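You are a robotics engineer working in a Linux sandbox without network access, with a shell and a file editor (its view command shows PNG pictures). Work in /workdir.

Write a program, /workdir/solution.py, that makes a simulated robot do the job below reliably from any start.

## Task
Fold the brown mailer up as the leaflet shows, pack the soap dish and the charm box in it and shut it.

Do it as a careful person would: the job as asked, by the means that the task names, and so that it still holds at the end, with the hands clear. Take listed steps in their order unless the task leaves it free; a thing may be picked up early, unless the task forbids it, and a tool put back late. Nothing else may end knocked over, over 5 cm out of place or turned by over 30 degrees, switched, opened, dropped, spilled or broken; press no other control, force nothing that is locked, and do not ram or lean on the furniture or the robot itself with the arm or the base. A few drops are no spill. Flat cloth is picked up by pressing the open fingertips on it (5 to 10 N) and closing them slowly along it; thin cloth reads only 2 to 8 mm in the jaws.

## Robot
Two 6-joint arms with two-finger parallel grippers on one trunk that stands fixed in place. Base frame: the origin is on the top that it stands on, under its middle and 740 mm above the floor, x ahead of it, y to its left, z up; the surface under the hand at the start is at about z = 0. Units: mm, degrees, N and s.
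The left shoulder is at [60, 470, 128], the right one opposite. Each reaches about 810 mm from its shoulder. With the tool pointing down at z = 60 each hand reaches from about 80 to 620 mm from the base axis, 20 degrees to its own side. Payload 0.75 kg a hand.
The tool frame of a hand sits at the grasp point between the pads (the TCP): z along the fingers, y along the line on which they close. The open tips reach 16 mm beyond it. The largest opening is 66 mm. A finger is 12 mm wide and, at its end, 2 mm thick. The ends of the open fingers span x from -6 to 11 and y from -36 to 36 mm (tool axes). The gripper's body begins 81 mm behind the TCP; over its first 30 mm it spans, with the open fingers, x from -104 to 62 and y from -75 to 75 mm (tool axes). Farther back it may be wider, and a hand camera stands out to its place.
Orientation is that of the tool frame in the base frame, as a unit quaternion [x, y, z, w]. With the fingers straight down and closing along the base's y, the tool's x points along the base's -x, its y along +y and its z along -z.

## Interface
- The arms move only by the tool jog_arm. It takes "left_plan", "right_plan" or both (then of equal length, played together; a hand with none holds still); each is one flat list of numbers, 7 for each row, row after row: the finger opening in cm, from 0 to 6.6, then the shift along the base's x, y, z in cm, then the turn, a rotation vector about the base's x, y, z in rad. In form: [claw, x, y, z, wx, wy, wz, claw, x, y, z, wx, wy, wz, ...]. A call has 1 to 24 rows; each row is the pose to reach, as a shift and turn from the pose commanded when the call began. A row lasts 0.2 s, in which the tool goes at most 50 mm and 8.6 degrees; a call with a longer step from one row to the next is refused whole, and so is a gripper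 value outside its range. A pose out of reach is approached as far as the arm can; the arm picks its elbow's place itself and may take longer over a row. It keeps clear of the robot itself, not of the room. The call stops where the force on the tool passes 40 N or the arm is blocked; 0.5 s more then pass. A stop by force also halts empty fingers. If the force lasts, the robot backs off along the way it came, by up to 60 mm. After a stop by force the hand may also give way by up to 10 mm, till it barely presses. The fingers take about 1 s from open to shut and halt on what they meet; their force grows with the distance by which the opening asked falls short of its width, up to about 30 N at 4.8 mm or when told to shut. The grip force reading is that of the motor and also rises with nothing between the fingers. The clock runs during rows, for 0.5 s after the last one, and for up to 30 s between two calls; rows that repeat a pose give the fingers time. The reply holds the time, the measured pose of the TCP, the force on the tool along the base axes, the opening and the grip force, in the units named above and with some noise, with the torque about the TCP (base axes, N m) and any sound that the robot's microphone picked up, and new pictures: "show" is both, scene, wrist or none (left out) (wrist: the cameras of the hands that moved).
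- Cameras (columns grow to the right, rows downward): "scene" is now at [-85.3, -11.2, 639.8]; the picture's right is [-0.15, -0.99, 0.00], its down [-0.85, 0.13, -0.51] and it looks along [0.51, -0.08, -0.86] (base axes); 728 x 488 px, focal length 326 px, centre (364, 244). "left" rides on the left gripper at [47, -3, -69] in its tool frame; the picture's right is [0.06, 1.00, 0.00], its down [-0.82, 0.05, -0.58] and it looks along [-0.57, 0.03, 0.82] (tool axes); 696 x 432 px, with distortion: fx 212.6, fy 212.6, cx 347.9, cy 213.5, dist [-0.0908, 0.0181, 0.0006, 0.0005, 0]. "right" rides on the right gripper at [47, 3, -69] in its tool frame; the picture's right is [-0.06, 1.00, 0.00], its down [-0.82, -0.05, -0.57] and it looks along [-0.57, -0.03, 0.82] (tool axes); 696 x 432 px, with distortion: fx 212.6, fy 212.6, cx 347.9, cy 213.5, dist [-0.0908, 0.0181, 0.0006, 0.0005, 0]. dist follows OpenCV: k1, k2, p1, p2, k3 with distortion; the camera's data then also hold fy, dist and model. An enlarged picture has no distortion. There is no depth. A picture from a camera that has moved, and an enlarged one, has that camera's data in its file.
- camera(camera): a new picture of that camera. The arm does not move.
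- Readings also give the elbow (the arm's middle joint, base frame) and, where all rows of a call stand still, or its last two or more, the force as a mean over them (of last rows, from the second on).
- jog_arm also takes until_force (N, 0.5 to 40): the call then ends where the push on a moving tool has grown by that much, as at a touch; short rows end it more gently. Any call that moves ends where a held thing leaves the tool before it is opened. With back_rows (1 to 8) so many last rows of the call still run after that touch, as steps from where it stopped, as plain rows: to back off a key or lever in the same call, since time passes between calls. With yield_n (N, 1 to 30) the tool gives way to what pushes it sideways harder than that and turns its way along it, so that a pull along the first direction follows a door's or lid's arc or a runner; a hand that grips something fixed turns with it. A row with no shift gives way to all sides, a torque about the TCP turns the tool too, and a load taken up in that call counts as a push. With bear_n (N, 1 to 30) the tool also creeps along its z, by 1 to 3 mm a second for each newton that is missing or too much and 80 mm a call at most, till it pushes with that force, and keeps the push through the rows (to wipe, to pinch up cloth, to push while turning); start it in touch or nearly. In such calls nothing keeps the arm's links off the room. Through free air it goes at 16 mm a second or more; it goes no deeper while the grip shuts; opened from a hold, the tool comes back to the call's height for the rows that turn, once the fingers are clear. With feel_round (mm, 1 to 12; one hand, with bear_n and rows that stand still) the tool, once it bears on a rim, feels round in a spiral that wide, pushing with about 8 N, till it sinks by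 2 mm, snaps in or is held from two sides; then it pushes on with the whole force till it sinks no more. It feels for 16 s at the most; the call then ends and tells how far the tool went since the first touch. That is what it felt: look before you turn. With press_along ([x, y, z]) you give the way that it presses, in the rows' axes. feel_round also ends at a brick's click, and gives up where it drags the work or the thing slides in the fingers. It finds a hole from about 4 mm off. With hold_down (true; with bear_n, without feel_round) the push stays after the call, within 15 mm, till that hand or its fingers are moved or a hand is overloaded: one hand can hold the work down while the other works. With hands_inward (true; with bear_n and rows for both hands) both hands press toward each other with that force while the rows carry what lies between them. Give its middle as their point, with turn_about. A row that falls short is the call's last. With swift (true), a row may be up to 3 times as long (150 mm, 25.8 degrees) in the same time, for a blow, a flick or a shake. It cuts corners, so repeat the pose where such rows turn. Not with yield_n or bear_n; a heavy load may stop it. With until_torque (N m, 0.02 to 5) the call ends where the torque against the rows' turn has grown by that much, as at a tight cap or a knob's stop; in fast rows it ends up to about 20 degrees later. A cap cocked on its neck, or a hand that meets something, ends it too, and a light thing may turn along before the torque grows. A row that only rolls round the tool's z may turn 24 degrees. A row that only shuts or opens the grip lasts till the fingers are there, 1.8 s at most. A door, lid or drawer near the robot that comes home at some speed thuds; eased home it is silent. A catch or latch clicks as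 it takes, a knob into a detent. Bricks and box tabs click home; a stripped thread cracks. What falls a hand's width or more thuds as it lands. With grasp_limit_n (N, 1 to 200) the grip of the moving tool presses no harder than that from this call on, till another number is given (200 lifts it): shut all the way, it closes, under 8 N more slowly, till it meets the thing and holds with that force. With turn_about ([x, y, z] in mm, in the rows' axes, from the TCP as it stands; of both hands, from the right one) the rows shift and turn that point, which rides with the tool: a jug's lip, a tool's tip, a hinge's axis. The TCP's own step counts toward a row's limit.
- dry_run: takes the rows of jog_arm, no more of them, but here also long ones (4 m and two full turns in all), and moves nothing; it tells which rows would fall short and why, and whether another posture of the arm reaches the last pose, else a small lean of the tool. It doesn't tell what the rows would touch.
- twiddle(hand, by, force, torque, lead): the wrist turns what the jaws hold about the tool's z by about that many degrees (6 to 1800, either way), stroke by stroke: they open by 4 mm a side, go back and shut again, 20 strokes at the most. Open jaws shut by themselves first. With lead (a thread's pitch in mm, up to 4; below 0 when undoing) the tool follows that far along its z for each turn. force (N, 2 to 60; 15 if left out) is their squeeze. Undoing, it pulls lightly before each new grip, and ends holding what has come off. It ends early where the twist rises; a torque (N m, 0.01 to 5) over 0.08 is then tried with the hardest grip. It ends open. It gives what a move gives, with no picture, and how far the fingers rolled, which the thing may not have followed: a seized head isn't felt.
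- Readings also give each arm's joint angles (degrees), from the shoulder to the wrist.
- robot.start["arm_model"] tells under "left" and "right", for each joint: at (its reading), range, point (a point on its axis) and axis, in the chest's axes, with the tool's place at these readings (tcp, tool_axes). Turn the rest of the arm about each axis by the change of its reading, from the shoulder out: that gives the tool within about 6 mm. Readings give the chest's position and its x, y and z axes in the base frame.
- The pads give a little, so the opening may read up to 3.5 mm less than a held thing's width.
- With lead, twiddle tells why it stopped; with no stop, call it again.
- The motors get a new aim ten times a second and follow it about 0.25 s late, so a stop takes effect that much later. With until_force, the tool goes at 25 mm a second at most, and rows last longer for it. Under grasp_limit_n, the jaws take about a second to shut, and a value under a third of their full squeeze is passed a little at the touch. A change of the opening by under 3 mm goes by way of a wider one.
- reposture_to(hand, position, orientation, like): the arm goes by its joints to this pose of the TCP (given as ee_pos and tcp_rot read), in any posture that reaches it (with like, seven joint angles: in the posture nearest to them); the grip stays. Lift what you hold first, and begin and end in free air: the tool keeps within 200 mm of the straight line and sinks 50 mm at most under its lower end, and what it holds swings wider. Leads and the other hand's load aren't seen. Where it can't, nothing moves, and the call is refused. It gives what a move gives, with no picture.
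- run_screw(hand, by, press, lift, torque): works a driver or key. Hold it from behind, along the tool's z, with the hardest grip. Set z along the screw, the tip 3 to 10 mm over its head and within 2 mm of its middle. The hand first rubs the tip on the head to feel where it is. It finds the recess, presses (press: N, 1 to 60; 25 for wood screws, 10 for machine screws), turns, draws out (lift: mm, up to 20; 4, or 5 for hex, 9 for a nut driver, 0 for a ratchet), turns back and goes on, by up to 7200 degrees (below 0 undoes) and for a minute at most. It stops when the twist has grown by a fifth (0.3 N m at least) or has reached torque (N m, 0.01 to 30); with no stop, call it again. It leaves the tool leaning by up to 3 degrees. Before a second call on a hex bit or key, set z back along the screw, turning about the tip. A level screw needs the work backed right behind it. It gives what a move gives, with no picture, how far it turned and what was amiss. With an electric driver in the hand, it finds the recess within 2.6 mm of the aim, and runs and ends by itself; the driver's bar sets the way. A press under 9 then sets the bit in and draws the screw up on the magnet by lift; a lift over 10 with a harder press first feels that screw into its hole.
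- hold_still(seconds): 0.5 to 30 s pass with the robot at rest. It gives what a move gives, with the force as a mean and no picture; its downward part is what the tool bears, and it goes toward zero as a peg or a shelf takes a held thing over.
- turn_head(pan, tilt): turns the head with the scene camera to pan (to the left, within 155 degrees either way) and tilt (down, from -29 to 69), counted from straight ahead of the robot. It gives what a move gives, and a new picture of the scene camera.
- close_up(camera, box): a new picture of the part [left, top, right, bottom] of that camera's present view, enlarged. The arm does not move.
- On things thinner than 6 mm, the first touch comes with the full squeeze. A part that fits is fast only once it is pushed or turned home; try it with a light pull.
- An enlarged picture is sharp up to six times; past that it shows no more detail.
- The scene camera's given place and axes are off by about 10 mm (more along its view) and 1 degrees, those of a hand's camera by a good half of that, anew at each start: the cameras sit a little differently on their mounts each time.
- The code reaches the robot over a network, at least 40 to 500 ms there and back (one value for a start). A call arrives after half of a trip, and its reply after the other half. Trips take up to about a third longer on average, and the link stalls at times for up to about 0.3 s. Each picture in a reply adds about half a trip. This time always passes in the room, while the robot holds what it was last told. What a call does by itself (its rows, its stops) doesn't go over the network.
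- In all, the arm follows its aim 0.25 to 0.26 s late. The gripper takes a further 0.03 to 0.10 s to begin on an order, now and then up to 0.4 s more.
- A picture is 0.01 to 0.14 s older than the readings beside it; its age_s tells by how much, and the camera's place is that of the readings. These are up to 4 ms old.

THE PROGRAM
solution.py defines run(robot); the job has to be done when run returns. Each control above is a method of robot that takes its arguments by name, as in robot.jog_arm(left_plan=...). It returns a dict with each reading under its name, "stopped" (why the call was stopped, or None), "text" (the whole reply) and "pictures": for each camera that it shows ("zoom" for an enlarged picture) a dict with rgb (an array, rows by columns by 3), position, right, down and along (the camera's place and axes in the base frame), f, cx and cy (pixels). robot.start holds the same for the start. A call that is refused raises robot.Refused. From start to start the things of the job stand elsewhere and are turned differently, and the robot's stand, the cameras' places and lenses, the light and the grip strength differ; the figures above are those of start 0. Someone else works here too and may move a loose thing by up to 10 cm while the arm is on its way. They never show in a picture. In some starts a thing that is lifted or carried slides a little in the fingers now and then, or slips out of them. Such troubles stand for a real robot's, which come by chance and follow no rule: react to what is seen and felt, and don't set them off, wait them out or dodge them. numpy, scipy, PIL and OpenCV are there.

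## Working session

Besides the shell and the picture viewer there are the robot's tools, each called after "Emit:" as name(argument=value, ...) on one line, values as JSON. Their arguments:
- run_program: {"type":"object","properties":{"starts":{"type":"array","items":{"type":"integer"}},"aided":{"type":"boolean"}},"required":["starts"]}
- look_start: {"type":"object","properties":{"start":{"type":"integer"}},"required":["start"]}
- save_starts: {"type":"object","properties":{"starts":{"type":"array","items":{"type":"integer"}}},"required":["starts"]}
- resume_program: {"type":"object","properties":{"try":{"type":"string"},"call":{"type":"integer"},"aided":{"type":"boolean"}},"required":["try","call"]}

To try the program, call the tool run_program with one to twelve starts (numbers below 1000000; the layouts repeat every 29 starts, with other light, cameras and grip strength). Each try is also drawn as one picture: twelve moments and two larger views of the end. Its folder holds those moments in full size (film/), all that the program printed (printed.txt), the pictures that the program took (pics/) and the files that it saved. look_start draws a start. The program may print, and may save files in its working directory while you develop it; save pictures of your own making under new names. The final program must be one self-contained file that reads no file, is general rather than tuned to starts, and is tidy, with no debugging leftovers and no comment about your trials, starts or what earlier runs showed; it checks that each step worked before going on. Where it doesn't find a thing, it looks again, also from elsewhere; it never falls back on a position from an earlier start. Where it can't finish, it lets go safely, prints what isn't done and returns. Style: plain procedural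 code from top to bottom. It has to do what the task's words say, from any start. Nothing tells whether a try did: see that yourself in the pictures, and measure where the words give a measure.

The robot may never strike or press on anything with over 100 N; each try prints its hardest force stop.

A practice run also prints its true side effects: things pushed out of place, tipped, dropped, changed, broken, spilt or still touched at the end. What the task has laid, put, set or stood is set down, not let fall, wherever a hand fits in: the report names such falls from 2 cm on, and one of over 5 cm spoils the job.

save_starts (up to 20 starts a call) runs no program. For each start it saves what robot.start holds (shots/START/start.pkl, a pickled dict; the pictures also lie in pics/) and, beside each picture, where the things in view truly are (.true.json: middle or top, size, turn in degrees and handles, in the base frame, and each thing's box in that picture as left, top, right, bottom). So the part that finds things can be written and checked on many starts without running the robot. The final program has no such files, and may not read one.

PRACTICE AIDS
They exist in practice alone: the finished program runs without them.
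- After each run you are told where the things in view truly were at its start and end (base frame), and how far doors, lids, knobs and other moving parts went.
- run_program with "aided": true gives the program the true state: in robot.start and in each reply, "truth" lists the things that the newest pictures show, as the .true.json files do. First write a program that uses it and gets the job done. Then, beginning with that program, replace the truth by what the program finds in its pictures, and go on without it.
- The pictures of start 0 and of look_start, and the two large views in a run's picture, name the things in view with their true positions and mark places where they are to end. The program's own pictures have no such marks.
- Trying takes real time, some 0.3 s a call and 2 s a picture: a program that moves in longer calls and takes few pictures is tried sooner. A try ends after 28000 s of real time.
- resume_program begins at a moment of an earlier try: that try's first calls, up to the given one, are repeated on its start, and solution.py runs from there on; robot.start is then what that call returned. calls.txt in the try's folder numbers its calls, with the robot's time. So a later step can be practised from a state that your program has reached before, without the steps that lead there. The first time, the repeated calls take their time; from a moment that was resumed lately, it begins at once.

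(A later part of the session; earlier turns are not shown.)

```bash
cd /workdir && wc -l [a-d]_*.py dev.py && cat a_motion.py d_shut.py
```

```text
  279 a_motion.py
  129 b_vision.py
  179 c_find.py
  142 c_track.py
   27 c_wares.py
  450 d_fold.py
  159 d_pack.py
  120 d_shut.py
   17 d_zmain.py
   49 dev.py
 1551 total
import re

import numpy as np
import cv2
from scipy.ndimage import map_coordinates
from scipy.spatial import cKDTree
from scipy.spatial.transform import Rotation

HANDS = ('left', 'right')
SHOULDER = {'left': np.array([60., 470., 128.]), 'right': np.array([60., -470., 128.])}
STIFFNESS = np.array([43., 265., 227., 78., 37., 10.4])    # of the joints, N m/rad
WEIGHT = 9.5                                               # as much of a hand's weight as its motors leave uncarried
STICK = np.array([.26, .48, .45, .15, .15, .27])           # how far friction keeps the joints behind, degrees
DOWN = np.diag([-1., 1., -1.])
UP = np.array([0., 0., 1.])
TIP = np.array([2.5, 0., 16.])                             # from the TCP to the middle of the fingertips
SPREAD = np.array([0., .515, 0.])                          # from there to a fingertip, for each mm of opening
S = {}                                                     # all that the program knows


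class Trouble(Exception):
    """The job cannot go on."""


class Hitch(Exception):
    """A try at a step went wrong."""


# ---------------------------------------------------------------- arm model

def turn(x=0., y=0., z=0.):
    """Rotation matrix of a rotation vector in degrees."""
    return Rotation.from_rotvec(np.radians([x, y, z])).as_matrix()


def wrap(angle):
    return (angle + 180.) % 360. - 180.


def inverse(hand, p, R):
    """Joint angles that put the TCP at p, R."""
    w = p - 199.8 * R[:, 2] - SHOULDER[hand]
    r, d, upper = np.hypot(w[0], w[1]), np.linalg.norm(w), np.hypot(59.55, 300.)
    crank = np.arctan2(59.55, 300.)
    elbow = np.arccos(np.clip((d * d - upper ** 2 - 9e4) / (600. * upper), -1, 1)) + crank
    lift = np.arctan2(r, w[2]) - np.arccos(np.clip((upper ** 2 + d * d - 9e4) / (2 * upper * d), -1, 1)) - crank
    q = np.degrees([np.arctan2(w[1], w[0]), lift, elbow])
    Q = (turn(z=q[0]) @ turn(y=q[1] + q[2])).T @ R
    wrist = [np.arctan2(Q[1, 2], Q[0, 2]), np.arccos(np.clip(Q[2, 2], -1, 1)), np.arctan2(Q[2, 1], -Q[2, 0])]
    return np.r_[q, np.degrees(wrist)]


def forward(hand, q):
    """Place and axes of the TCP, and the Jacobian there (m, rad)."""
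    waist = turn(z=q[0])
    upper = waist @ turn(y=q[1])
    fore = upper @ turn(y=q[2])
    rolled = fore @ turn(z=q[3])
    R = rolled @ turn(y=q[4]) @ turn(z=q[5])
    shoulder = SHOULDER[hand]
    elbow = shoulder + upper @ [59.55, 0., 300.]
    wrist = elbow + 300. * fore[:, 2]
    p = wrist + 199.8 * R[:, 2]
    axes = np.array([waist[:, 2], waist[:, 1], waist[:, 1], fore[:, 2], rolled[:, 1], R[:, 2]])
    points = np.array([shoulder, shoulder, elbow, wrist, wrist, wrist])
    return p, R, np.vstack([np.cross(axes, p - points).T / 1000., axes.T])


def joints(hand):
    """Joint angles as the motors read them."""
    r = S['last']
    return inverse(hand, np.array(r[hand + '_ee_pos']), Rotation.from_quat(r[hand + '_tcp_rot']).as_matrix())


def true_pose(hand, q, errors):
    """Where the tool truly is. errors: of the six joints, of the shoulder's place, and of the camera's seat."""
    p, R, _ = forward(hand, q + errors[:6])
    return p + errors[6:9], R


def reading(hand):
    return true_pose(hand, joints(hand), S[hand]['errors'])


def axes_of(aim):
    """Tool axes of an aim: rolled about the vertical, then swung away from it."""
    return turn(*aim['swing']) @ turn(z=aim['roll']) @ DOWN


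def lever(aim):
    """From the TCP to the fingertip that the aim is about."""
    return axes_of(aim) @ (TIP + SPREAD * aim['finger'] * aim['grip'])


def swing_and_roll(R, guess):
    """The swing and the roll, nearest to a guess, that give these tool axes."""
    axis = np.cross([0., 0., -1.], R[:, 2])
    swing = np.degrees(axis / max(np.linalg.norm(axis), 1e-9) * np.arccos(np.clip(-R[2, 2], -1, 1)))
    flat = turn(*-swing) @ R @ DOWN
    return swing, guess + wrap(np.degrees(np.arctan2(flat[1, 0], flat[0, 0])) - guess)


def adopt(hand):
    """Take the measured pose as the aim."""
    (p, R), q, arm = reading(hand), joints(hand), S[hand]
    swing, roll = swing_and_roll(R, q[0] - q[5] - q[3] * np.cos(np.radians(q[4])))
    grip = arm['aim']['grip'] if 'aim' in arm else min(66., S['last'][hand + '_width'])
    arm.update(aim=dict(at=p + R @ TIP, swing=swing, roll=roll, grip=grip, finger=0, push=np.zeros(3), shut=0), q=q,
               way=np.zeros(6))


def sag(hand, q):
    """How far the joints give way under the hand's weight."""
    _, R, J = forward(hand, q)
    return np.degrees(J.T @ np.r_[-UP, np.cross(.165 * R[:, 2], UP)] * WEIGHT / STIFFNESS) + S[hand]['bias']


def resync(hand):
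    """After a stop, the robot holds the measured pose: reckon which command that takes."""
    q = joints(hand)
    S[hand].update(sent=forward(hand, q - sag(hand, q))[:2], anchored=False)


def anchor(hand):
    """In free air, make the pose that the robot holds exactly the one that the rows are counted from."""
    p, R = S[hand]['sent']
    try:
        S['last'] = S['robot'].reposture_to(hand=hand, position=p.tolist(), orientation=Rotation.from_matrix(R).as_quat().tolist(),
                                            like=S['last'][hand + '_joint angles'])
        S[hand]['anchored'] = True
    except S['robot'].Refused:
        print(f'The {hand} arm goes on by its readings.')


def joints_for(hand, aim):
    errors = S[hand]['errors']
    return inverse(hand, aim['at'] - lever(aim) - errors[6:9], axes_of(aim)) - errors[:6]


def command(hand, aim):
    """The pose to command so that the soft, sticky joints come to the aim and push as asked."""
    arm, q = S[hand], joints_for(hand, aim)
    arm['way'] = np.clip(arm['way'] + wrap(q - arm['q']) / .15, -1, 1)
    arm['q'] = q
    torque = forward(hand, q)[2].T @ np.r_[aim['push'], np.cross(lever(aim) / 1000., aim['push'])]
    return forward(hand, q - sag(hand, q) + STICK * arm['way'] + np.degrees(torque / STIFFNESS))[:2]


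def plan_of(hand, rows, lead_in):
    """Rows of (place, axes, opening) as the robot takes them, after so many rows that lead up to the first."""
    p0, R0 = S[hand]['sent']
    plan = np.array([[grip / 10, *(p - p0) / 10, *Rotation.from_matrix(R @ R0.T).as_rotvec()] for p, R, grip in rows])
    ahead = [plan[0] * ([1] + 6 * [(k + 1) / (lead_in + 1)]) for k in range(lead_in)]
    return np.vstack(ahead + [plan]).ravel().tolist()


def send(rows):
    """Play rows for both hands. A call that ends because something has slid out of the fingers is taken up again."""
    lead_in = slips = 0
    while rows['left']:
        count = 24 - lead_in
        reply = S['last'] = S['robot'].jog_arm(**{hand + '_plan': plan_of(hand, rows[hand][:count], lead_in) for hand in HANDS})
        S['clicks'] += reply['text'].count('click')
        if reply['stopped'] or 'short' in reply['text']:
            extra(reply)
            slip = re.search(r'in row (\d+)[^\n]*left the tool', reply['text'])
            for hand in HANDS:
                resync(hand)
            if not slip or slips > 5:
                for hand in HANDS:
                    adopt(hand)
                if reply['stopped']:
                    raise Hitch('a hand was stopped')
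                return
            count, lead_in, slips = max(int(slip[1]) - lead_in - 1, 0), 3, slips + 1
        else:
            lead_in = 0
            for hand in HANDS:
                S[hand]['sent'] = rows[hand][:count][-1][:2]
        rows = {hand: rows[hand][count:] for hand in HANDS}


def move(paths, step=30., wait=0):
    """Move along lists of aims, one list a hand, played side by side. step is in mm a row."""
    rows = {hand: [] for hand in HANDS}
    for k in range(max(len(path) for path in paths.values())):
        legs, count = {}, 1
        for hand in HANDS:
            old = dict(S[hand]['aim'])
            new = {**old, **(paths[hand][k] if k < len(paths.get(hand, ())) else {})}
            shift = lever({**old, 'finger': new['finger']}) - lever(old)
            old.update(at=old['at'] + shift, finger=new['finger'])
            if k >= len(paths.get(hand, ())) or 'at' not in paths[hand][k]:
                new['at'] = old['at']
            angle = np.linalg.norm(new['swing'] - old['swing']) + abs(new['roll'] - old['roll'])
            count = max(count, np.linalg.norm(new['at'] - old['at']) / step, angle / 6.,
                        np.linalg.norm(new['push'] - old['push']) / 3., abs(new['grip'] - old['grip']) / 12.)
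            legs[hand] = old, new
        count = int(np.ceil(count))
        for hand, (old, new) in legs.items():
            for i in range(1, count + 1):
                aim = {key: old[key] + (new[key] - old[key]) * i / count for key in new}
                rows[hand].append((*command(hand, aim), 0. if new['shut'] else aim['grip']))
            S[hand]['aim'] = new
    for hand in HANDS:
        rows[hand] += rows[hand][-1:] * wait
    send(rows)


def settle(*hands, within=1.2):
    """Bring hands that are in free air closer to their aims, by learning how their joints sag here."""
    for _ in range(2):
        off = [hand for hand in hands if np.linalg.norm(miss(hand)) > within]
        for hand in off:
            arm = S[hand]
            error = np.clip(wrap(joints(hand) - arm['q']), -1.5, 1.5)
            arm['bias'] = arm['bias'] + error
            arm['way'] = np.where(abs(error) > .08, -np.sign(error), arm['way'])
        if off:
            move({hand: [{}] for hand in off}, wait=1)


def miss(hand):
    """From the aim to where the aimed fingertip is."""
    (p, R), now = reading(hand), S[hand]['aim']
    return p + R @ (TIP + SPREAD * now['finger'] * now['grip']) - now['at']


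# ---------------------------------------------------------------- aims in the mailer's frame

def side(hand):
    """+1 for the hand on the mailer's +x side, -1 for the other."""
    return 1 if (turn(z=S['yaw'])[1, 0] > 0) == (hand == 'left') else -1


def side_axes(hand):
    """Columns: outward to this hand's side, toward the lid, up."""
    return turn(z=S['yaw']) * [side(hand), 1, 1]


def aim(hand, at=None, lean=None, mount=None, grip=None, finger=None, push=None, axes=None, shut=None):
    """An aim in the hand's side axes, from the middle of the mailer's floor.

    lean: degrees that the hand leans outward and toward the lid. mount: the way that the tool's -x points,
    0 inward, 90 to the lid, -90 to the front. finger: +1 or -1 to aim with the finger that lies toward the lid
    or the front at mount 0 (inward or outward at mount -90), 0 for the middle. push: the force to exert.
    """
    M, out = side_axes(hand), {}
    handed = side(hand)
    if at is not None:
        out['at'] = S['centre'] + M @ at
    if lean is not None:
        out['swing'] = np.cross([0., 0., 1.], M @ [lean[0], lean[1], 0.])
    natural = -90. if hand == 'left' else 90.
    if axes is not None:
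        z, x = -M @ axes[0], -M @ axes[1]
        out['swing'], out['roll'] = swing_and_roll(np.c_[x, np.cross(z, x), z], natural / 2)
    if mount is not None:
        out['roll'] = natural + wrap(S['yaw'] + 90. + 90. * handed - natural) - handed * mount
    if grip is not None:
        out['grip'] = float(grip)
    if finger is not None:
        out['finger'] = -handed * finger
    if push is not None:
        out['push'] = M @ push
    if shut is not None:
        out['shut'] = shut
    return out


def fingertip(hand):
    """Where the readings put the aimed fingertip, in the hand's side axes."""
    p, R = reading(hand)
    offset = TIP + SPREAD * S[hand]['aim']['finger'] * S['last'][hand + '_width']
    return side_axes(hand).T @ (p + R @ offset - S['centre'])


def force(hand):
    return side_axes(hand).T @ S['last'][hand + '_wrist_force']
# ---------------------------------------------------------------- shutting the lid

def hold_box(hand):
    """Press the shut fingers on the top of a side wall."""
    for u in (85, 88, 82):
        go(hand, dict(at=(u + 25, -45, 110), lean=(36, -15), mount=-90, grip=0, finger=0), dict(at=(u, -38, 72)), step=40)
        settle(hand)
        go(hand, dict(at=(u, -38, 61), push=(0, 0, -3)), dict(push=(0, 0, -12)), step=4)
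        st('holding', 1)
        if fingertip(hand)[2] > 56:
            return
        go(hand, dict(push=(0, 0, 0)), dict(at=(u + 10, -38, 85)))


def tuck_aim(angle, along, u, back=0):
    """The aim of a hand that holds the upright lid or its tuck, with the tuck bent forward by this angle."""
    tuck = flap_at((0, 0), (0, -1), (-1, 0), 53.)
    return dict(at=np.array([u, 61. + back, 170.]) + along * ray(tuck, 90 - angle), axes=posture(tuck, 90 - angle, -25), finger=0)


def take_lid(hand, along, u):
    """Grip the upright lid from above, that far over the tuck's crease."""
    go(hand, dict(at=(200, 0, 240), lean=(25, 0), mount=0, grip=64, finger=0), tuck_aim(0, 75, u + 40, 12), step=40)
    settle(hand, within=3)
    go(hand, tuck_aim(0, 35, u + 20, 12), dict(**tuck_aim(0, along, u), grip=32), step=15)
    settle(hand)
    close_on_card(hand)


def fold_wing(hand):
    """Push a wing round with the fingertips while the other hand holds the lid."""
    def behind(angle, gap=4):
        u, y = 38 * polar(angle) + gap * polar(angle - 90)
        return 76.4 + u, 60 - y, 122
    helper = other(hand)
    fetch(1.6)
    take_lid(helper, -14, -5)
    go(helper, dict(push=(0, 0, -4)))
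    go(hand, dict(at=(200, 60, 150), lean=(25, 5), mount=-90, grip=0, finger=0), dict(at=(170, 100, 135)), dict(at=(114, 100, 122)), step=40)
    settle(hand)
    go(hand, *[dict(at=behind(angle), lean=lean) for angle, lean in ((-15, (25, 5)), (30, (28, 0)), (60, (30, -10)), (90, (30, -20)),
                                                                     (120, (24, -28)))], step=10)
    move({hand: [aim(hand, behind(154), (16, -30), push=(-.7, 1.45, 0))], helper: [aim(helper, push=(0, -1.3, -4))]}, step=8)
    dwell(7)
    st('dwelt', 1)
    move({hand: [aim(hand, behind(120), (24, -28), push=(0, 0, 0))], helper: [aim(helper, push=(0, 0, -4))]}, step=15)
    go(hand, dict(at=behind(85, 8), lean=(30, -20)), dict(at=(140, -10, 130)), step=15)
    go(helper, dict(push=(0, 0, 0), grip=36), tuck_aim(0, 75, 35), dict(at=(200, 0, 240)), step=30)
    st('wing', 1)


def crease_tuck(hand):
    take_lid(hand, 28, 10)
    for angle, back in (30, 0), (60, 5), (84, 18):
        go(hand, tuck_aim(angle, 28, 10, back), step=10)
        st(angle, 1)
    dwell(5)
    go(hand, tuck_aim(55, 28, 10), dict(grip=30), tuck_aim(55, 75, 35), step=15)
    S['angles']['tuck'] = 54.
    st('tuck', 1)


def on_lid(lid, back):
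    """A point of the lid's outer face, that far back from the tuck's crease."""
    return np.r_[10., (57.5, 61.) + (109 - back) * polar(90 + lid) + 1.5 * polar(lid)]


def on_tuck(lid, tuck, along, gap=0):
    """A point of the tuck's outer face, with the lid's and the tuck's creases at these angles."""
    return np.r_[10., (57.5, 61.) + 109 * polar(90 + lid) + along * polar(90 + lid + tuck) + (1.5 + gap) * polar(lid + tuck)]


def tuck_in(hand):
    """Bend the tuck under with one finger, pinch it and the lid between both, and lead it behind the front wall."""
    def leaning(angle):
        return tuck_aim(angle, 0, 0)['axes']
    go(hand, dict(at=(30, 10, 250), axes=leaning(0), grip=46, finger=-1), dict(at=on_tuck(0, 54, 37, 14)))
    settle(hand)
    for lid, tuck, along in (1, 56, 37), (4, 75, 36), (8, 95, 35), (10, 108, 34), (11, 116, 34):
        go(hand, dict(at=on_tuck(lid, tuck, along)), step=6)
        st((lid, tuck), 1)
    mark('bent')
    go(hand, dict(finger=0, grip=36), wait=2)
    st('pinched')
    for lid, far in (16, 20), (25, 23), (37, 27), (50, 30), (60, 30), (68, 30):
        front, back = on_tuck(lid, 117, 34), on_lid(lid, far)
        _, y, z = back - front
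        go(hand, dict(at=front, axes=leaning(np.degrees(np.arctan2(z, y))), grip=34, finger=-1), step=8)
        st(lid, 1)
    mark('entered')
    for lid, lean, grip in (68, 25, 50), (72, 8, 62), (80, 5, 62), (88, 5, 62):
        go(hand, dict(at=on_lid(lid, 30), axes=leaning(lean), grip=grip, finger=1), step=6)
        st(lid)


def press_lid(hand):
    go(hand, dict(at=on_lid(91, 30), push=(0, 0, -8)), wait=3)
    st('pressed')
    dwell(8)
    go(hand, dict(push=(0, 0, 0)), dict(at=(10, -22, 150)), step=10)
    st('off', 1)


def shut_lid():
    hold_box('left')
    crease_tuck('right')
    mark('creased')
    tuck_in('right')
    press_lid('right')
    unhold('left', (40, 0, 50))
    go('right', dict(at=(200, -30, 170)))


def shut_mailer():
    for hand in HANDS:
        fold('a wing of the lid', {('wing', side(hand)): 85}, 18, fold_wing, hand)
    shut_lid()
    locate({'lid': 90, 'tuck': 90})
    if S['angles']['lid'] < 86:
        raise Trouble('the lid would not stay shut')
```

```bash
cd /workdir && cat d_fold.py d_zmain.py dev.py mk.py
```

```text
# ---------------------------------------------------------------- folding

BENCH = np.array([235., 0., 90.])                          # where both hands reach all round the mailer


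def other(hand):
    return HANDS[1 - HANDS.index(hand)]


def polar(angle):
    return np.array([np.cos(np.radians(angle)), np.sin(np.radians(angle))])


def go(hand, *aims, **options):
    """Move one hand through aims, each given as the keywords of aim."""
    move({hand: [aim(hand, **one) for one in aims]}, **options)


def away():
    """+1 if the lid lies away from the robot, -1 if toward it."""
    return 1 if wrap(S['yaw']) < 0 else -1


def dwell(seconds):
    """Give a crease time to set."""
    S['last'] = S['robot'].hold_still(seconds=seconds)


def gripping(hand):
    """Whether the shut fingers have card between them."""
    return 1 < S['last'][hand + '_width'] < 6


def close_on_card(hand):
    go(hand, dict(grip=0, push=(0, 0, 0)), wait=3)
    st('grip')
    if not gripping(hand):
        raise Hitch('a flap could not be gripped')


def hold(hand, u, y, lean, mount=0, push=12., over=70.):
    """Press the shut fingers on the card, to keep the mailer in its place."""
    go(hand, dict(at=(u, y, over), lean=lean, mount=mount, grip=0, finger=0), dict(at=(u, y, 14)), step=40)
    go(hand, dict(at=(u, y, 5)), dict(push=(0, 0, -push)), step=5)


def unhold(hand, by=(0, 0, 65)):
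    at = fingertip(hand)
    go(hand, dict(push=(0, 0, 0)), dict(at=at + 15 * UP), dict(at=at + by))


def slide(goal):
    """Drag the blank to a pose, with a fingertip of each hand pressed on it."""
    for _ in range(4):
        start = pose_now()
        change = np.r_[goal[:2] - start[:2], wrap(goal[2] - start[2])]
        if np.hypot(*change[:2]) < 7 and abs(change[2]) < 3:
            return
        move({hand: [aim(hand, (160, -8, 70), (25, 0), -90, 0, 0), aim(hand, (128, -8, 13))] for hand in HANDS}, step=40)
        move({hand: [aim(hand, (128, -8, 4.5), push=(0, 0, -5))] for hand in HANDS}, step=5)
        st('down')
        paths = {hand: [] for hand in HANDS}
        for part in (.25, .5, .75, 1.):
            set_frame(start + part * change)
            for hand in HANDS:
                one = aim(hand, (128, -8, 4.5), (25, 0), -90)
                one['push'] = np.r_[1.5 * change[:2] / max(np.hypot(*change[:2]), 10), -5.]
                paths[hand].append(one)
        move(paths, step=12)
        st('slid')
        move({hand: [aim(hand, push=(0, 0, 0)), aim(hand, (140, -8, 30)), aim(hand, (190, -20, 80))] for hand in HANDS})
        locate()


def flap_at(hinge, out, mount, length):
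    """A flat flap: a point of its hinge, the way out to its edge, and the way along the hinge that a hand faces."""
    return dict(root=np.r_[hinge, 2.], out=np.r_[out, 0.], mount=np.r_[mount, 0.], length=length)


def ray(flap, angle):
    return polar(angle) @ [flap['out'], UP]


def posture(flap, angle, skew):
    """The axes of a hand that lies in the flap's plane at this angle, skewed along the hinge."""
    c, s = polar(skew)
    return c * ray(flap, angle) + s * flap['mount'], c * flap['mount'] - s * ray(flap, angle)


def pry(hand, flap, skew, under=0., angle=38., press=7.5):
    """Press a finger's pad on the edge of a flat flap and carry the edge along its arc. False if it got away.

    under: how far the finger can reach below the flap, where that juts out over the table's edge."""
    root, out, radius = flap['root'] - (.5 + under) * UP, flap['out'], flap['length'] + .5
    before, down = root + (radius + 7) * out, UP * (under == 0)
    go(hand, dict(at=before + 50 * UP, axes=posture(flap, 72 - .6 * under, skew), grip=40 + 1.5 * under, finger=-np.cross(flap['mount'], out)[2]),
       dict(at=before + 10 * down), step=40)
    settle(hand)
    go(hand, dict(at=before, push=-5 * down), dict(at=root + radius * out, push=-6 * down),
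       dict(push=-press * out - 6 * down), step=4)
    st('edge')
    radius = np.clip((fingertip(hand) - root) @ out, radius - 3, radius + 3)
    go(hand, *[dict(at=root + radius * ray(flap, a), push=.5 * ray(flap, a + 90) - press * (1 + a / 70) * ray(flap, a))
               for a in np.linspace(0, angle, 5)], step=4)
    st('arc')
    return (fingertip(hand) - root) @ ray(flap, angle) > radius - 4


def take_edge(hand, flap, angle, skew):
    """Grip a flap that stands up at this angle."""
    axes = posture(flap, np.clip(angle, 55, 105), skew)
    go(hand, dict(at=flap['root'] + flap['length'] * ray(flap, angle) + 45 * axes[0], axes=axes, grip=40, finger=0), step=40)
    go(hand, dict(at=flap['root'] + (flap['length'] + 8) * ray(flap, angle)), step=20)
    settle(hand)
    go(hand, dict(at=flap['root'] + (flap['length'] - 24) * ray(flap, angle)), step=12)
    close_on_card(hand)


def slip_under(hand, flap):
    """Slide a finger along the table, under a flap that is off it."""
    edge, out = flap['root'] + flap['length'] * flap['out'], flap['out']
    go(hand, dict(at=edge + 16 * out + 50 * UP, axes=posture(flap, 52, 10), grip=60, finger=-np.cross(flap['mount'], out)[2]),
       dict(at=edge + 14 * out + 24 * UP))
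    go(hand, dict(at=edge + 14 * out + 9 * UP), step=6)
    settle(hand)
    go(hand, dict(at=edge + 6 * out, push=-UP), dict(at=edge - 8 * out, push=-UP - out), step=5, wait=1)
    st('under')
    if (fingertip(hand) - edge) @ out > -3:
        raise Hitch('a finger did not get under a flap')
    go(hand, dict(at=edge - 13 * out))


def tip_up(hand, flap, pivot, pitch, roll):
    """Get a finger under a flat flap while the other hand tips the mailer up, about a pivot, by its front wall."""
    helper, wall, R = other(hand), flap_at((35, -56.5), (0, -1), (-1, 0), 59.5), turn(y=roll) @ turn(x=-pitch)
    take_edge(helper, wall, S['angles']['front'], -20)
    at, axes = wall['root'] + 35.5 * ray(wall, 90), np.array(posture(wall, 90, -20))
    go(helper, dict(at=pivot + R @ (at - pivot), axes=axes @ R.T), step=6)
    st('tipped')
    slip_under(hand, flap)
    go(helper, dict(at=at, axes=axes, push=-2 * UP), step=6, wait=1)
    go(helper, dict(grip=30, push=(0, 0, 0)), dict(at=at + 55 * UP), step=15)
    st('set down')


def fetch(slack=1.):
    """Draw the mailer back to the bench by its front wall, if it has strayed."""
    start, wall = pose_now(), flap_at((35, -56.5), (0, -1), (-1, 0), 59.5)
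    if np.hypot(*(BENCH - start)[:2]) < 22 * slack and abs(BENCH[2] - start[2]) < 7 * slack:
        return
    hand, path = hand_for(S['centre'] + turn(z=S['yaw']) @ (0, -56.5, 0)), []
    at, axes = wall['root'] + 35.5 * ray(wall, S['angles']['front']), posture(wall, S['angles']['front'], -20)
    take_edge(hand, wall, S['angles']['front'], -20)
    for part in (.25, .5, .75, 1.):
        set_frame(start + part * (BENCH - start))
        path.append(aim(hand, at, axes=axes))
    move({hand: path}, step=10, wait=1)
    go(hand, dict(grip=30), dict(at=at + 55 * UP), step=15)
    st('fetched')
    locate()


def scoop(hand, flap):
    """Lift a flap with the finger that is under it, and grip it at about 52 degrees."""
    go(hand, *[dict(at=flap['root'] + flap['length'] * ray(flap, a) - under * ray(flap, 52), push=-flap['out'], grip=grip)
               for a, under, grip in ((22, 12, 48), (34, 16, 38), (43, 21, 30), (50, 26, 30))], step=5)
    st('scooped')
    close_on_card(hand)


def press_crease(hand, end, following):
    """Press a wall that the other hand holds bent over, so hard that it will rest nearly upright.

    end: +1 for the back wall, -1 for the front one. following: the other hand's aim meanwhile."""
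    wall = flap_at((62, end * 56.5), (0, end), (-1, 0), 59.)

    def on(angle):
        return wall['root'] + 48 * ray(wall, angle) + 2 * ray(wall, angle - 90)
    go(hand, dict(at=on(132) + (70, 10 * end, 60), lean=(22, 14 * (end > 0)), mount=0, grip=0, finger=0),
       dict(at=on(132) + 20 * UP), dict(at=on(137)), step=25)
    move({hand: [aim(hand, on(148), push=17 * ray(wall, 260))], other(hand): [aim(other(hand), **following)]}, step=3)
    st('pressed', 1)
    dwell(8)
    st('dwelt', 1)
    S['angles'].update({('back ear' if end > 0 else 'front ear', s): -13. for s in (1, -1)})
    go(hand, dict(push=(0, 0, 0)), dict(at=on(130) + 20 * UP), dict(at=(200, end * 60, 110)))


def take_front_wall(hand, under):
    """Pry the flat front wall up by its edge, and grip it."""
    helper, wall = other(hand), flap_at((48, -56.5), (0, -1), (-1, 0), 59.5)
    hold(helper, 30, -15, (18, 24), push=18)
    pry(hand, wall, -20, under, press=2.5)
    go(hand, *[dict(at=wall['root'] + 59.5 * ray(wall, a) - deep * ray(wall, 78) + 2 * ray(wall, -8), push=1.5 * ray(wall, a + 90),
                    axes=posture(wall, 78, -12), grip=36) for a, deep in ((52, 14), (66, 20), (78, 25))], step=6)
    st('stood')
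    close_on_card(hand)
    unhold(helper, (140, 30, 100))


def bend_front_wall(hand):
    helper, wall = other(hand), flap_at((48, -56.5), (0, -1), (-1, 0), 59.5)

    def swung(angle, down):
        return dict(at=wall['root'] + 34 * ray(wall, angle), axes=posture(wall, min(angle, 142), -12), finger=0, push=-down * UP)
    go(hand, *[swung(angle, 3) for angle in (95, 110, 125, 137)], step=8)
    st('over')
    if not gripping(hand):
        raise Hitch('the front wall slipped out')
    press_crease(helper, -1, swung(147, 3))
    go(hand, *[swung(angle, 2) for angle in (135, 120, 105, 92)], dict(grip=36, push=(0, 0, 0)), step=8)
    st('open')


def raise_front_wall(hand, pose, under):
    if S['angles']['front'] > 35:
        take_edge(hand, flap_at((48, -56.5), (0, -1), (-1, 0), 59.5), S['angles']['front'], -12)
    else:
        slide(pose)
        take_front_wall(hand, under)
    mark('front gripped')
    bend_front_wall(hand)
    go(hand, dict(at=(48, -58, 90)))


def wing_aim(wall, wing, pivot, along=66., out=24.):
    """The aim of a hand that holds the wing, with the lid in line with the back wall."""
    r, n = np.r_[0., polar(wall + 2)], np.r_[0., polar(wall + 92)]
    w = polar(wing) @ [(1., 0., 0.), n]
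    c, s = polar(pivot)
    up_hand = c * w + s * r
    at = np.r_[76.4, (56.5, 2.) + 59 * polar(wall)] + along * r + (out + 6) * w - 6 * up_hand
    return dict(at=at, axes=(up_hand, away() * (c * r - s * w)))


def take_wing(hand, pose):
    """Grip a wing of the flat lid."""
    helper, wing = other(hand), flap_at((76.4, 181), (1, 0), (0, away()), 50.6)
    slide(pose)
    if S['angles']['wing', side(hand)] > 12:
        hold(helper, 25, 170, (25, -10), push=14, over=100)
        slip_under(hand, wing)
    else:
        tip_up(hand, wing, np.array([62., 277., 0.]), 6, 2.5)
        hold(helper, 25, 170, (25, -10), push=14, over=100)
    scoop(hand, wing)
    unhold(helper, (0, 0, 80))


def raise_back_wall(hand, pose):
    """Take the lid by a wing and swing it, with the back wall, so far over that the wall stays up."""
    helper, back, bent = other(hand), S['angles']['back'], S['angles']['wing', side(hand)]
    if back < 25:
        take_wing(hand, pose)
    hold(helper, 70, -5, (45, 0), 90 * away(), 14, 80)
    if back >= 25:
        go(hand, dict(**wing_aim(back, bent, 55, along=110, out=90), grip=50, finger=0), wing_aim(back, bent, 55, along=90, out=55))
        settle(hand)
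        go(hand, wing_aim(back, bent, 55), step=12)
        close_on_card(hand)
    mark('gripped')

    def swung(wall, wing, pivot, down):
        return dict(**wing_aim(wall, wing, pivot), finger=0,
                    push=(40 + 1.2 * wall) / 125 * np.r_[0, polar(wall + 90)] - down * np.r_[0, polar(wall)])
    steps = (15, 50, 8, 0), (35, 45, 25, 0), (60, 36, 42, 0), (80, 25, 50, 2), (97, 15, 55, 8)
    go(hand, *[swung(*step) for step in steps if step[0] > min(back, 90)], step=12)
    st('swung')
    unhold(helper, (90, 0, 70))
    go(hand, dict(**wing_aim(115, 0, 60), push=-5 * UP), dict(**wing_aim(135, -20, 60), push=-3 * UP), step=12)
    st('over')
    if not gripping(hand):
        raise Hitch('the wing slipped out')
    press_crease(helper, 1, dict(**wing_aim(146, -28, 60), push=-2 * UP))
    go(hand, *[wing_aim(wall, wing, 60) for wall, wing in ((130, -22), (115, -14), (100, -8))], step=12)
    st('back')
    go(hand, dict(grip=30, push=(0, 0, 0)), wait=2)
    go(hand, wing_aim(95, -8, 55, along=100, out=80))
    st('free')
    go(hand, dict(at=(220, 40, 170)))


def sweep_ear(hand, end, leans):
    """Push an ear round with the fingertips, low down, so far that it springs back to a right angle.

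    end: +1 for the back ear, -1 for the front one. leans: of the hand, at each 30 degrees."""
    def behind(angle, z, gap):
        u, y = 42 * polar(angle) + gap * polar(angle - 90)
        return 85 + u, end * (58.5 - y), z
    go(hand, dict(at=(200, end * 60, 80), lean=(leans[0][0], -20), mount=-90, grip=0, finger=0), dict(at=(170, end * 110, 45), lean=leans[0]),
       dict(at=(122, end * 112, 12)), step=30)
    settle(hand)
    go(hand, dict(at=behind(-15, 11, 14)), step=12)
    for angle, z, lean in zip((10, 30, 60, 90, 120, 149), (11, 14, 19, 20, 20, 17), leans):
        go(hand, dict(at=behind(angle, z, 4), lean=lean), step=10)
    dwell(6)
    st('dwelt', 1)
    go(hand, dict(at=behind(120, 20, 4), lean=leans[4]), dict(at=behind(90, 20, 8), lean=leans[3]), dict(at=(130, end * 5, 45), lean=(35, -10)), step=15)
    st('ear', 1)


def fold_ears(hand):
    helper = other(hand)
    make_room(BENCH)
    fetch()
    hold(helper, 112, 0, (25, 0), -90, 20)
    if S['angles']['back ear', side(hand)] < 60:
        sweep_ear(hand, 1, ((52, -3), (52, -3), (46, -12), (33, -25), (20, -28), (10, -30)))
    if S['angles']['front ear', side(hand)] < 60:
        sweep_ear(hand, -1, ((25, -20), (25, -18), (28, -10), (28, 0), (28, 0), (25, 10)))
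    unhold(helper, (60, -10, 70))


def square_walls(hand):
    """Push the front wall, and the lid with the back wall, upright again."""
    go(hand, dict(at=(170, -90, 130), lean=(25, -12), mount=-90, grip=0, finger=0), dict(at=(68, -112, 90)), dict(at=(68, -105, 46)),
       dict(at=(68, -70, 46)))
    go(hand, dict(at=(68, -54, 46)), step=5, wait=1)
    st('front', 1)
    go(hand, dict(at=(68, -90, 60)), dict(at=(170, -80, 150), lean=(25, 0)), dict(at=(200, 60, 200)), dict(at=(190, 170, 210)),
       dict(at=(55, 170, 195), lean=(20, 10)), step=40)
    go(hand, dict(at=(55, 100, 200)), dict(at=(55, 44, 200)), step=12, wait=1)
    st('back', 1)
    go(hand, dict(at=(55, 80, 240)), dict(at=(220, 60, 240), lean=(20, 0)), step=40)


def on_side_flap(wall, roll, along):
    """The point that far along the inner wall, with the outer wall and both top creases bent by these angles."""
    u, z = (88.3, 2.) + 59 * polar(wall) + 6.9 * polar(wall + roll) + along * polar(wall + 2 * roll)
    return np.array([u, -14., z])


def raise_side_wall(hand):
    flap = flap_at((152.5, -10), (1, 0), (0, -1), 59.)
    if S['angles']['inner', side(hand)] > 12:
        hold(other(hand), 22, -20, (20, 0), -90, 20, 95)
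        slip_under(hand, flap)
    else:
        tip_up(hand, flap, np.array([212., 58., 0.]), 6, 2)
        hold(other(hand), 22, -20, (20, 0), -90, 20, 95)
    scoop(hand, flap)
    go(hand, *[dict(at=on_side_flap(wall, (slope - wall) / 2, 32), axes=posture(flap, slope, 8), finger=0)
               for wall, slope in ((20, 58), (45, 68), (70, 80), (88, 90))], step=10)
    st('up', 1)
    dwell(3)
    go(hand, dict(at=on_side_flap(60, 8, 32), axes=posture(flap, 76, 8)), dict(grip=40), dict(at=(150, -16, 135)))
    st('free', 1)


def roll_side_wall(hand):
    """Roll the raised flap over the ears with one finger, till the fingers have the double wall between them."""
    def rolled(wall, roll, lean, grip):
        return dict(at=on_side_flap(wall, roll, 36) + np.insert(2 * polar(wall + 2 * roll - 90), 1, 0), lean=(lean, -14), grip=grip)
    go(hand, dict(at=(212, -14, 125), lean=(27, -14), mount=-90, grip=60, finger=1))
    if S['angles']['top', side(hand)] < 30:
        go(hand, dict(at=(205, -14, 72)))
        go(hand, *[rolled(wall, roll, 27, 60) for wall, roll in ((44, 5), (58, 11), (82, 12), (88, 22), (89, 34))], step=10)
    else:
        go(hand, dict(at=(115, -14, 105), lean=(32, -14), grip=54))
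        go(hand, *[dict(at=(u, -14, z)) for u, z in ((104, 80), (76, 74), (46, 72))], step=10)
    go(hand, rolled(89, 45, 25, 54), rolled(89, 55, 20, 49), step=10)
    S['angles'].update({('top', side(hand)): 57., ('inner', side(hand)): 35.})
    st('rolled', 1)
    unhold(other(hand), (0, 0, 80))
    go(other(hand), dict(at=(200, 0, 110)))
    go(hand, rolled(89, 65, 14, 40), dict(at=(54, -11, 27), lean=(4, -14)), dict(at=(61, -7, 16), lean=(-8, -14), grip=32), step=6)
    st('deep', 1)
    mark('deep')


def seat_side_wall(hand):
    """Squeeze the double wall and draw it down till its tabs click into the slots."""
    def squeeze(grip, z, down=0):
        go(hand, dict(at=(90.5, -6, z), lean=(-8, -14), finger=-1, grip=grip, push=(0, 0, -down)), step=3, wait=1)

    for _ in range(3):
        for grip in (24, 17, 9, 12):
            squeeze(grip, 21)
        st('squeezed', 1)
        squeeze(12, 13, 5)
        st(('seated', S['clicks']), 1)
        if S['clicks']:
            S['angles'].update({('top', side(hand)): 85., ('inner', side(hand)): 95.})
            go(hand, dict(at=(96, -6, 20), grip=24, push=(0, 0, 0)), dict(at=(96, -18, 85), lean=(0, -14)), step=15)
            return
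    raise Hitch('the tabs did not click home')


def fold_side_wall(hand):
    make_room(BENCH)
    fetch()
    if S['angles']['outer', side(hand)] < 25:
        raise_side_wall(hand)
    else:
        hold(other(hand), 22, -20, (20, 0), -90, 20, 95)
    mark('side up')
    square_walls(hand)
    roll_side_wall(hand)
    seat_side_wall(hand)


def let_go():
    """Open both hands and lift them clear."""
    move({hand: [dict(push=np.zeros(3), grip=min(max(S['last'][hand + '_width'], 10.) + 12, 66.), shut=0)] for hand in HANDS}, wait=3)
    move({hand: [dict(at=S[hand]['aim']['at'] - 35 * axes_of(S[hand]['aim'])[:, 2] + 35 * UP)] for hand in HANDS}, step=12)


def attempt(step, *arguments):
    """Try a step. If it goes wrong, let go and give False."""
    try:
        step(*arguments)
    except Hitch as hitch:
        note('HITCH', step.__name__, hitch)
        let_go()
        return False
    return True


def fold(what, hoped, slack, step, *arguments):
    """Repeat a step till it goes smoothly and some creases are seen at the angles hoped for, less the slack."""
    for _ in range(5):
        smooth = attempt(step, *arguments)
        locate(hoped)
        mark(what)
        if smooth and all(S['angles'][name] > angle - slack for name, angle in hoped.items()):
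            return
    raise Trouble(f'{what} could not be folded')


def bring_to_bench():
    make_room(BENCH)
    slide(BENCH)


def fold_mailer():
    stand_clear()
    edge = table_edge()
    note('edge', edge)
    at_edge = np.array([edge - 47, 0. if edge > 352 else 118 * np.sign(S['centre'][1]), 90.])
    fold('the way', {}, 0, make_room, at_edge, BENCH)
    hand = 'left' if at_edge[1] >= 0 else 'right'
    fold('the front wall', {'front': 88}, 8, raise_front_wall, hand, at_edge, 7)
    at_edge[0] = max(at_edge[0], 324.) if edge > 352 else at_edge[0]
    fold('the back wall', {'back': 88, ('wing', side(hand)): -10}, 10, raise_back_wall, hand, at_edge)
    fold('slid', {}, 0, bring_to_bench)
    for hand in 'right', 'left':
        fold('the ears', {('back ear', side(hand)): 90, ('front ear', side(hand)): 90}, 28, fold_ears, hand)
    for hand in HANDS:
        S['clicks'] = 0
        fold('a side wall', {('outer', side(hand)): 90}, 12, fold_side_wall, hand)
# ---------------------------------------------------------------- the job

def run(robot):
    robot = begin(robot)
    prepare(robot)
    try:
        survey()
        mark('surveyed')
        fold_mailer()
        pack()
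        shut_mailer()
        print('The mailer is folded, packed and shut.')
    except (Trouble, Hitch) as trouble:
        st('trouble', 2)
        let_go()
        print(f'The job is not done: {trouble}.')
    st('end', 2)
import pickle,time
LOG=open('log.txt','w',buffering=1)
def note(*a): print(*a,file=LOG)
np.set_printoptions(precision=1,suppress=True,linewidth=200)
PICS=2
class Wrap:
    def __init__(s,robot,n): s.r=robot;s.start=robot.start;s.Refused=robot.Refused;s.n=n;s.states={}
    def __getattr__(s,k):
        def f(**kw):
            s.n+=1
            return getattr(s.r,k)(**kw)
        return f
def mark(tag=''):
    w=S['robot'];w.states[w.n]=pickle.dumps({a:({x:y for x,y in b.items() if x!='pictures'} if a=='last' else b) for a,b in S.items() if a not in('robot','sights')})
    pickle.dump(w.states,open('states.pkl','wb'));note('MARK',w.n,tag,'t',S['last']['time'],time.strftime('%H:%M:%S'))
def begin(robot):
    w=Wrap(robot,RESUME[0] if RESUME else 0)
    if RESUME: S.update(pickle.loads(RESUME[1]));S['robot']=w;[S[h]['aim'].setdefault('shut',0) for h in HANDS]
    return w
def extra(r):
    note('   |',' | '.join(l for l in r['text'].split('\n') if not l.startswith(('left_','right_','time','chest','head','truth','left j','right j','stops so')))[:400])
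def A(r=None):
    r=r or S['robot'].camera(camera='scene');r={'truth':r.get('truth') or []};o={t['name'][13:]:t['now'] for t in r.get('truth',[]) if 'now' in t}
    for t in r.get('truth',[]):
        if t['name']=='brown mailer lid': o['Z']=t['centre'][2]
    m=[(*map(int,t['centre']),t['yaw'],t['tilt']) for t in r.get('truth',[]) if t['name']=='brown mailer']
    return ' '.join(''.join(w[0] for w in k.split())+('g' if 'wing' in k else '')+'=%.0f'%v for k,v in sorted(o.items()) if abs(v)>1.5)+' '+str(m)
def st(tag='',look=0):
    note(' ',S['robot'].n,tag,*[f"{h[0]}{fingertip(h)} F{force(h).round().astype(int)}w{S['last'][h+'_width']:.0f}" for h in HANDS if fingertip(h)[0]<185 or fingertip(h)[2]<90],A(None if look>=PICS else S['last']))
def err(h): return side_axes(h).T@miss(h)
def show_q(h,**k): print('   q',h,joints_for(h,{**S[h]['aim'],**aim(h,**k)}))
def zoom(P=(0,0,30),w=200):
    c=S['robot'].camera(camera='scene')['pictures']['scene'];u,v=project(c,view_of(c),S['centre']+turn(z=S['yaw'])@P)[0]
    return S['robot'].close_up(camera='scene',box=[int(u-w/2),int(v-w*.4),int(u+w/2),int(v+w*.4)])
_command=command
WARN={}
def command(hand,aim):
    q0=S[hand]['q'];r=_command(hand,aim);q=S[hand]['q'];w=[]
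    if q[4]<11: w.append('singular')
    if not(-102<q[1]<68 and 6<q[2]<174 and abs(q[3])<165 and q[4]<123 and abs(q[5])<168): w.append('limit')
    if abs(q-q0).max()>25: w.append('jump')
    if w:
        key=(hand,tuple(w),tuple(np.round(aim['at']/40)))
        if key not in WARN: WARN[key]=1;note('   WARN',hand,w,q.round(0),'at',side_axes(hand).T@(aim['at']-S['centre']))
    return r
def report(pose,angles,hoped,bare):
    note('   loc',pose,pose-pose_now(),np.round(100*np.array(bare)).astype(int),' '.join(f"{''.join(map(str,k))}={angles[k]:.0f}" for k in {'front':0,'back':0,**(hoped or {})}),'|',A(S['last']))
    n=S['robot'].n
    pickle.dump(dict(sights=[{k:(np.uint8(v) if k in('card','valid') else v) for k,v in s.items() if isinstance(k,str)} for s in S['sights']],pose=pose_now(),angles=S['angles'],hoped=hoped or {},fit=(pose,angles),truth=A(S['last'])),open(f'loc{n}.pkl','wb'))
# python3 mk.py            : dev build of the whole job
# python3 mk.py RUN CALL   : dev build resuming, with run() from e.py
# python3 mk.py final      : tidy build
import sys,pickle,glob,re
src=''.join(open(f).read().rstrip('\n')+'\n\n\n' for f in sorted(glob.glob('[a-d]_*.py')))
if sys.argv[1:]==['final']:
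    src=''.join(l for l in src.splitlines(True) if not re.match(r'\s*(st|mark|note|extra|report)\(|\s*robot = begin',l))
    open('solution.py','w').write(src.rstrip('\n')+'\n')
elif sys.argv[1:]:
    d=glob.glob('runs/%03d_start%s'%(int(sys.argv[1].split(':')[0]),(sys.argv[1]+':*').split(':')[1]))[0];n=int(sys.argv[2]);res=(n,pickle.load(open(d+'/states.pkl','rb'))[n])
    open('solution.py','w').write(f'RESUME={res!r}\n'+src+open('dev.py').read()+'\n'+open('e.py').read())
else: open('solution.py','w').write('RESUME=None\n'+src+open('dev.py').read())
```

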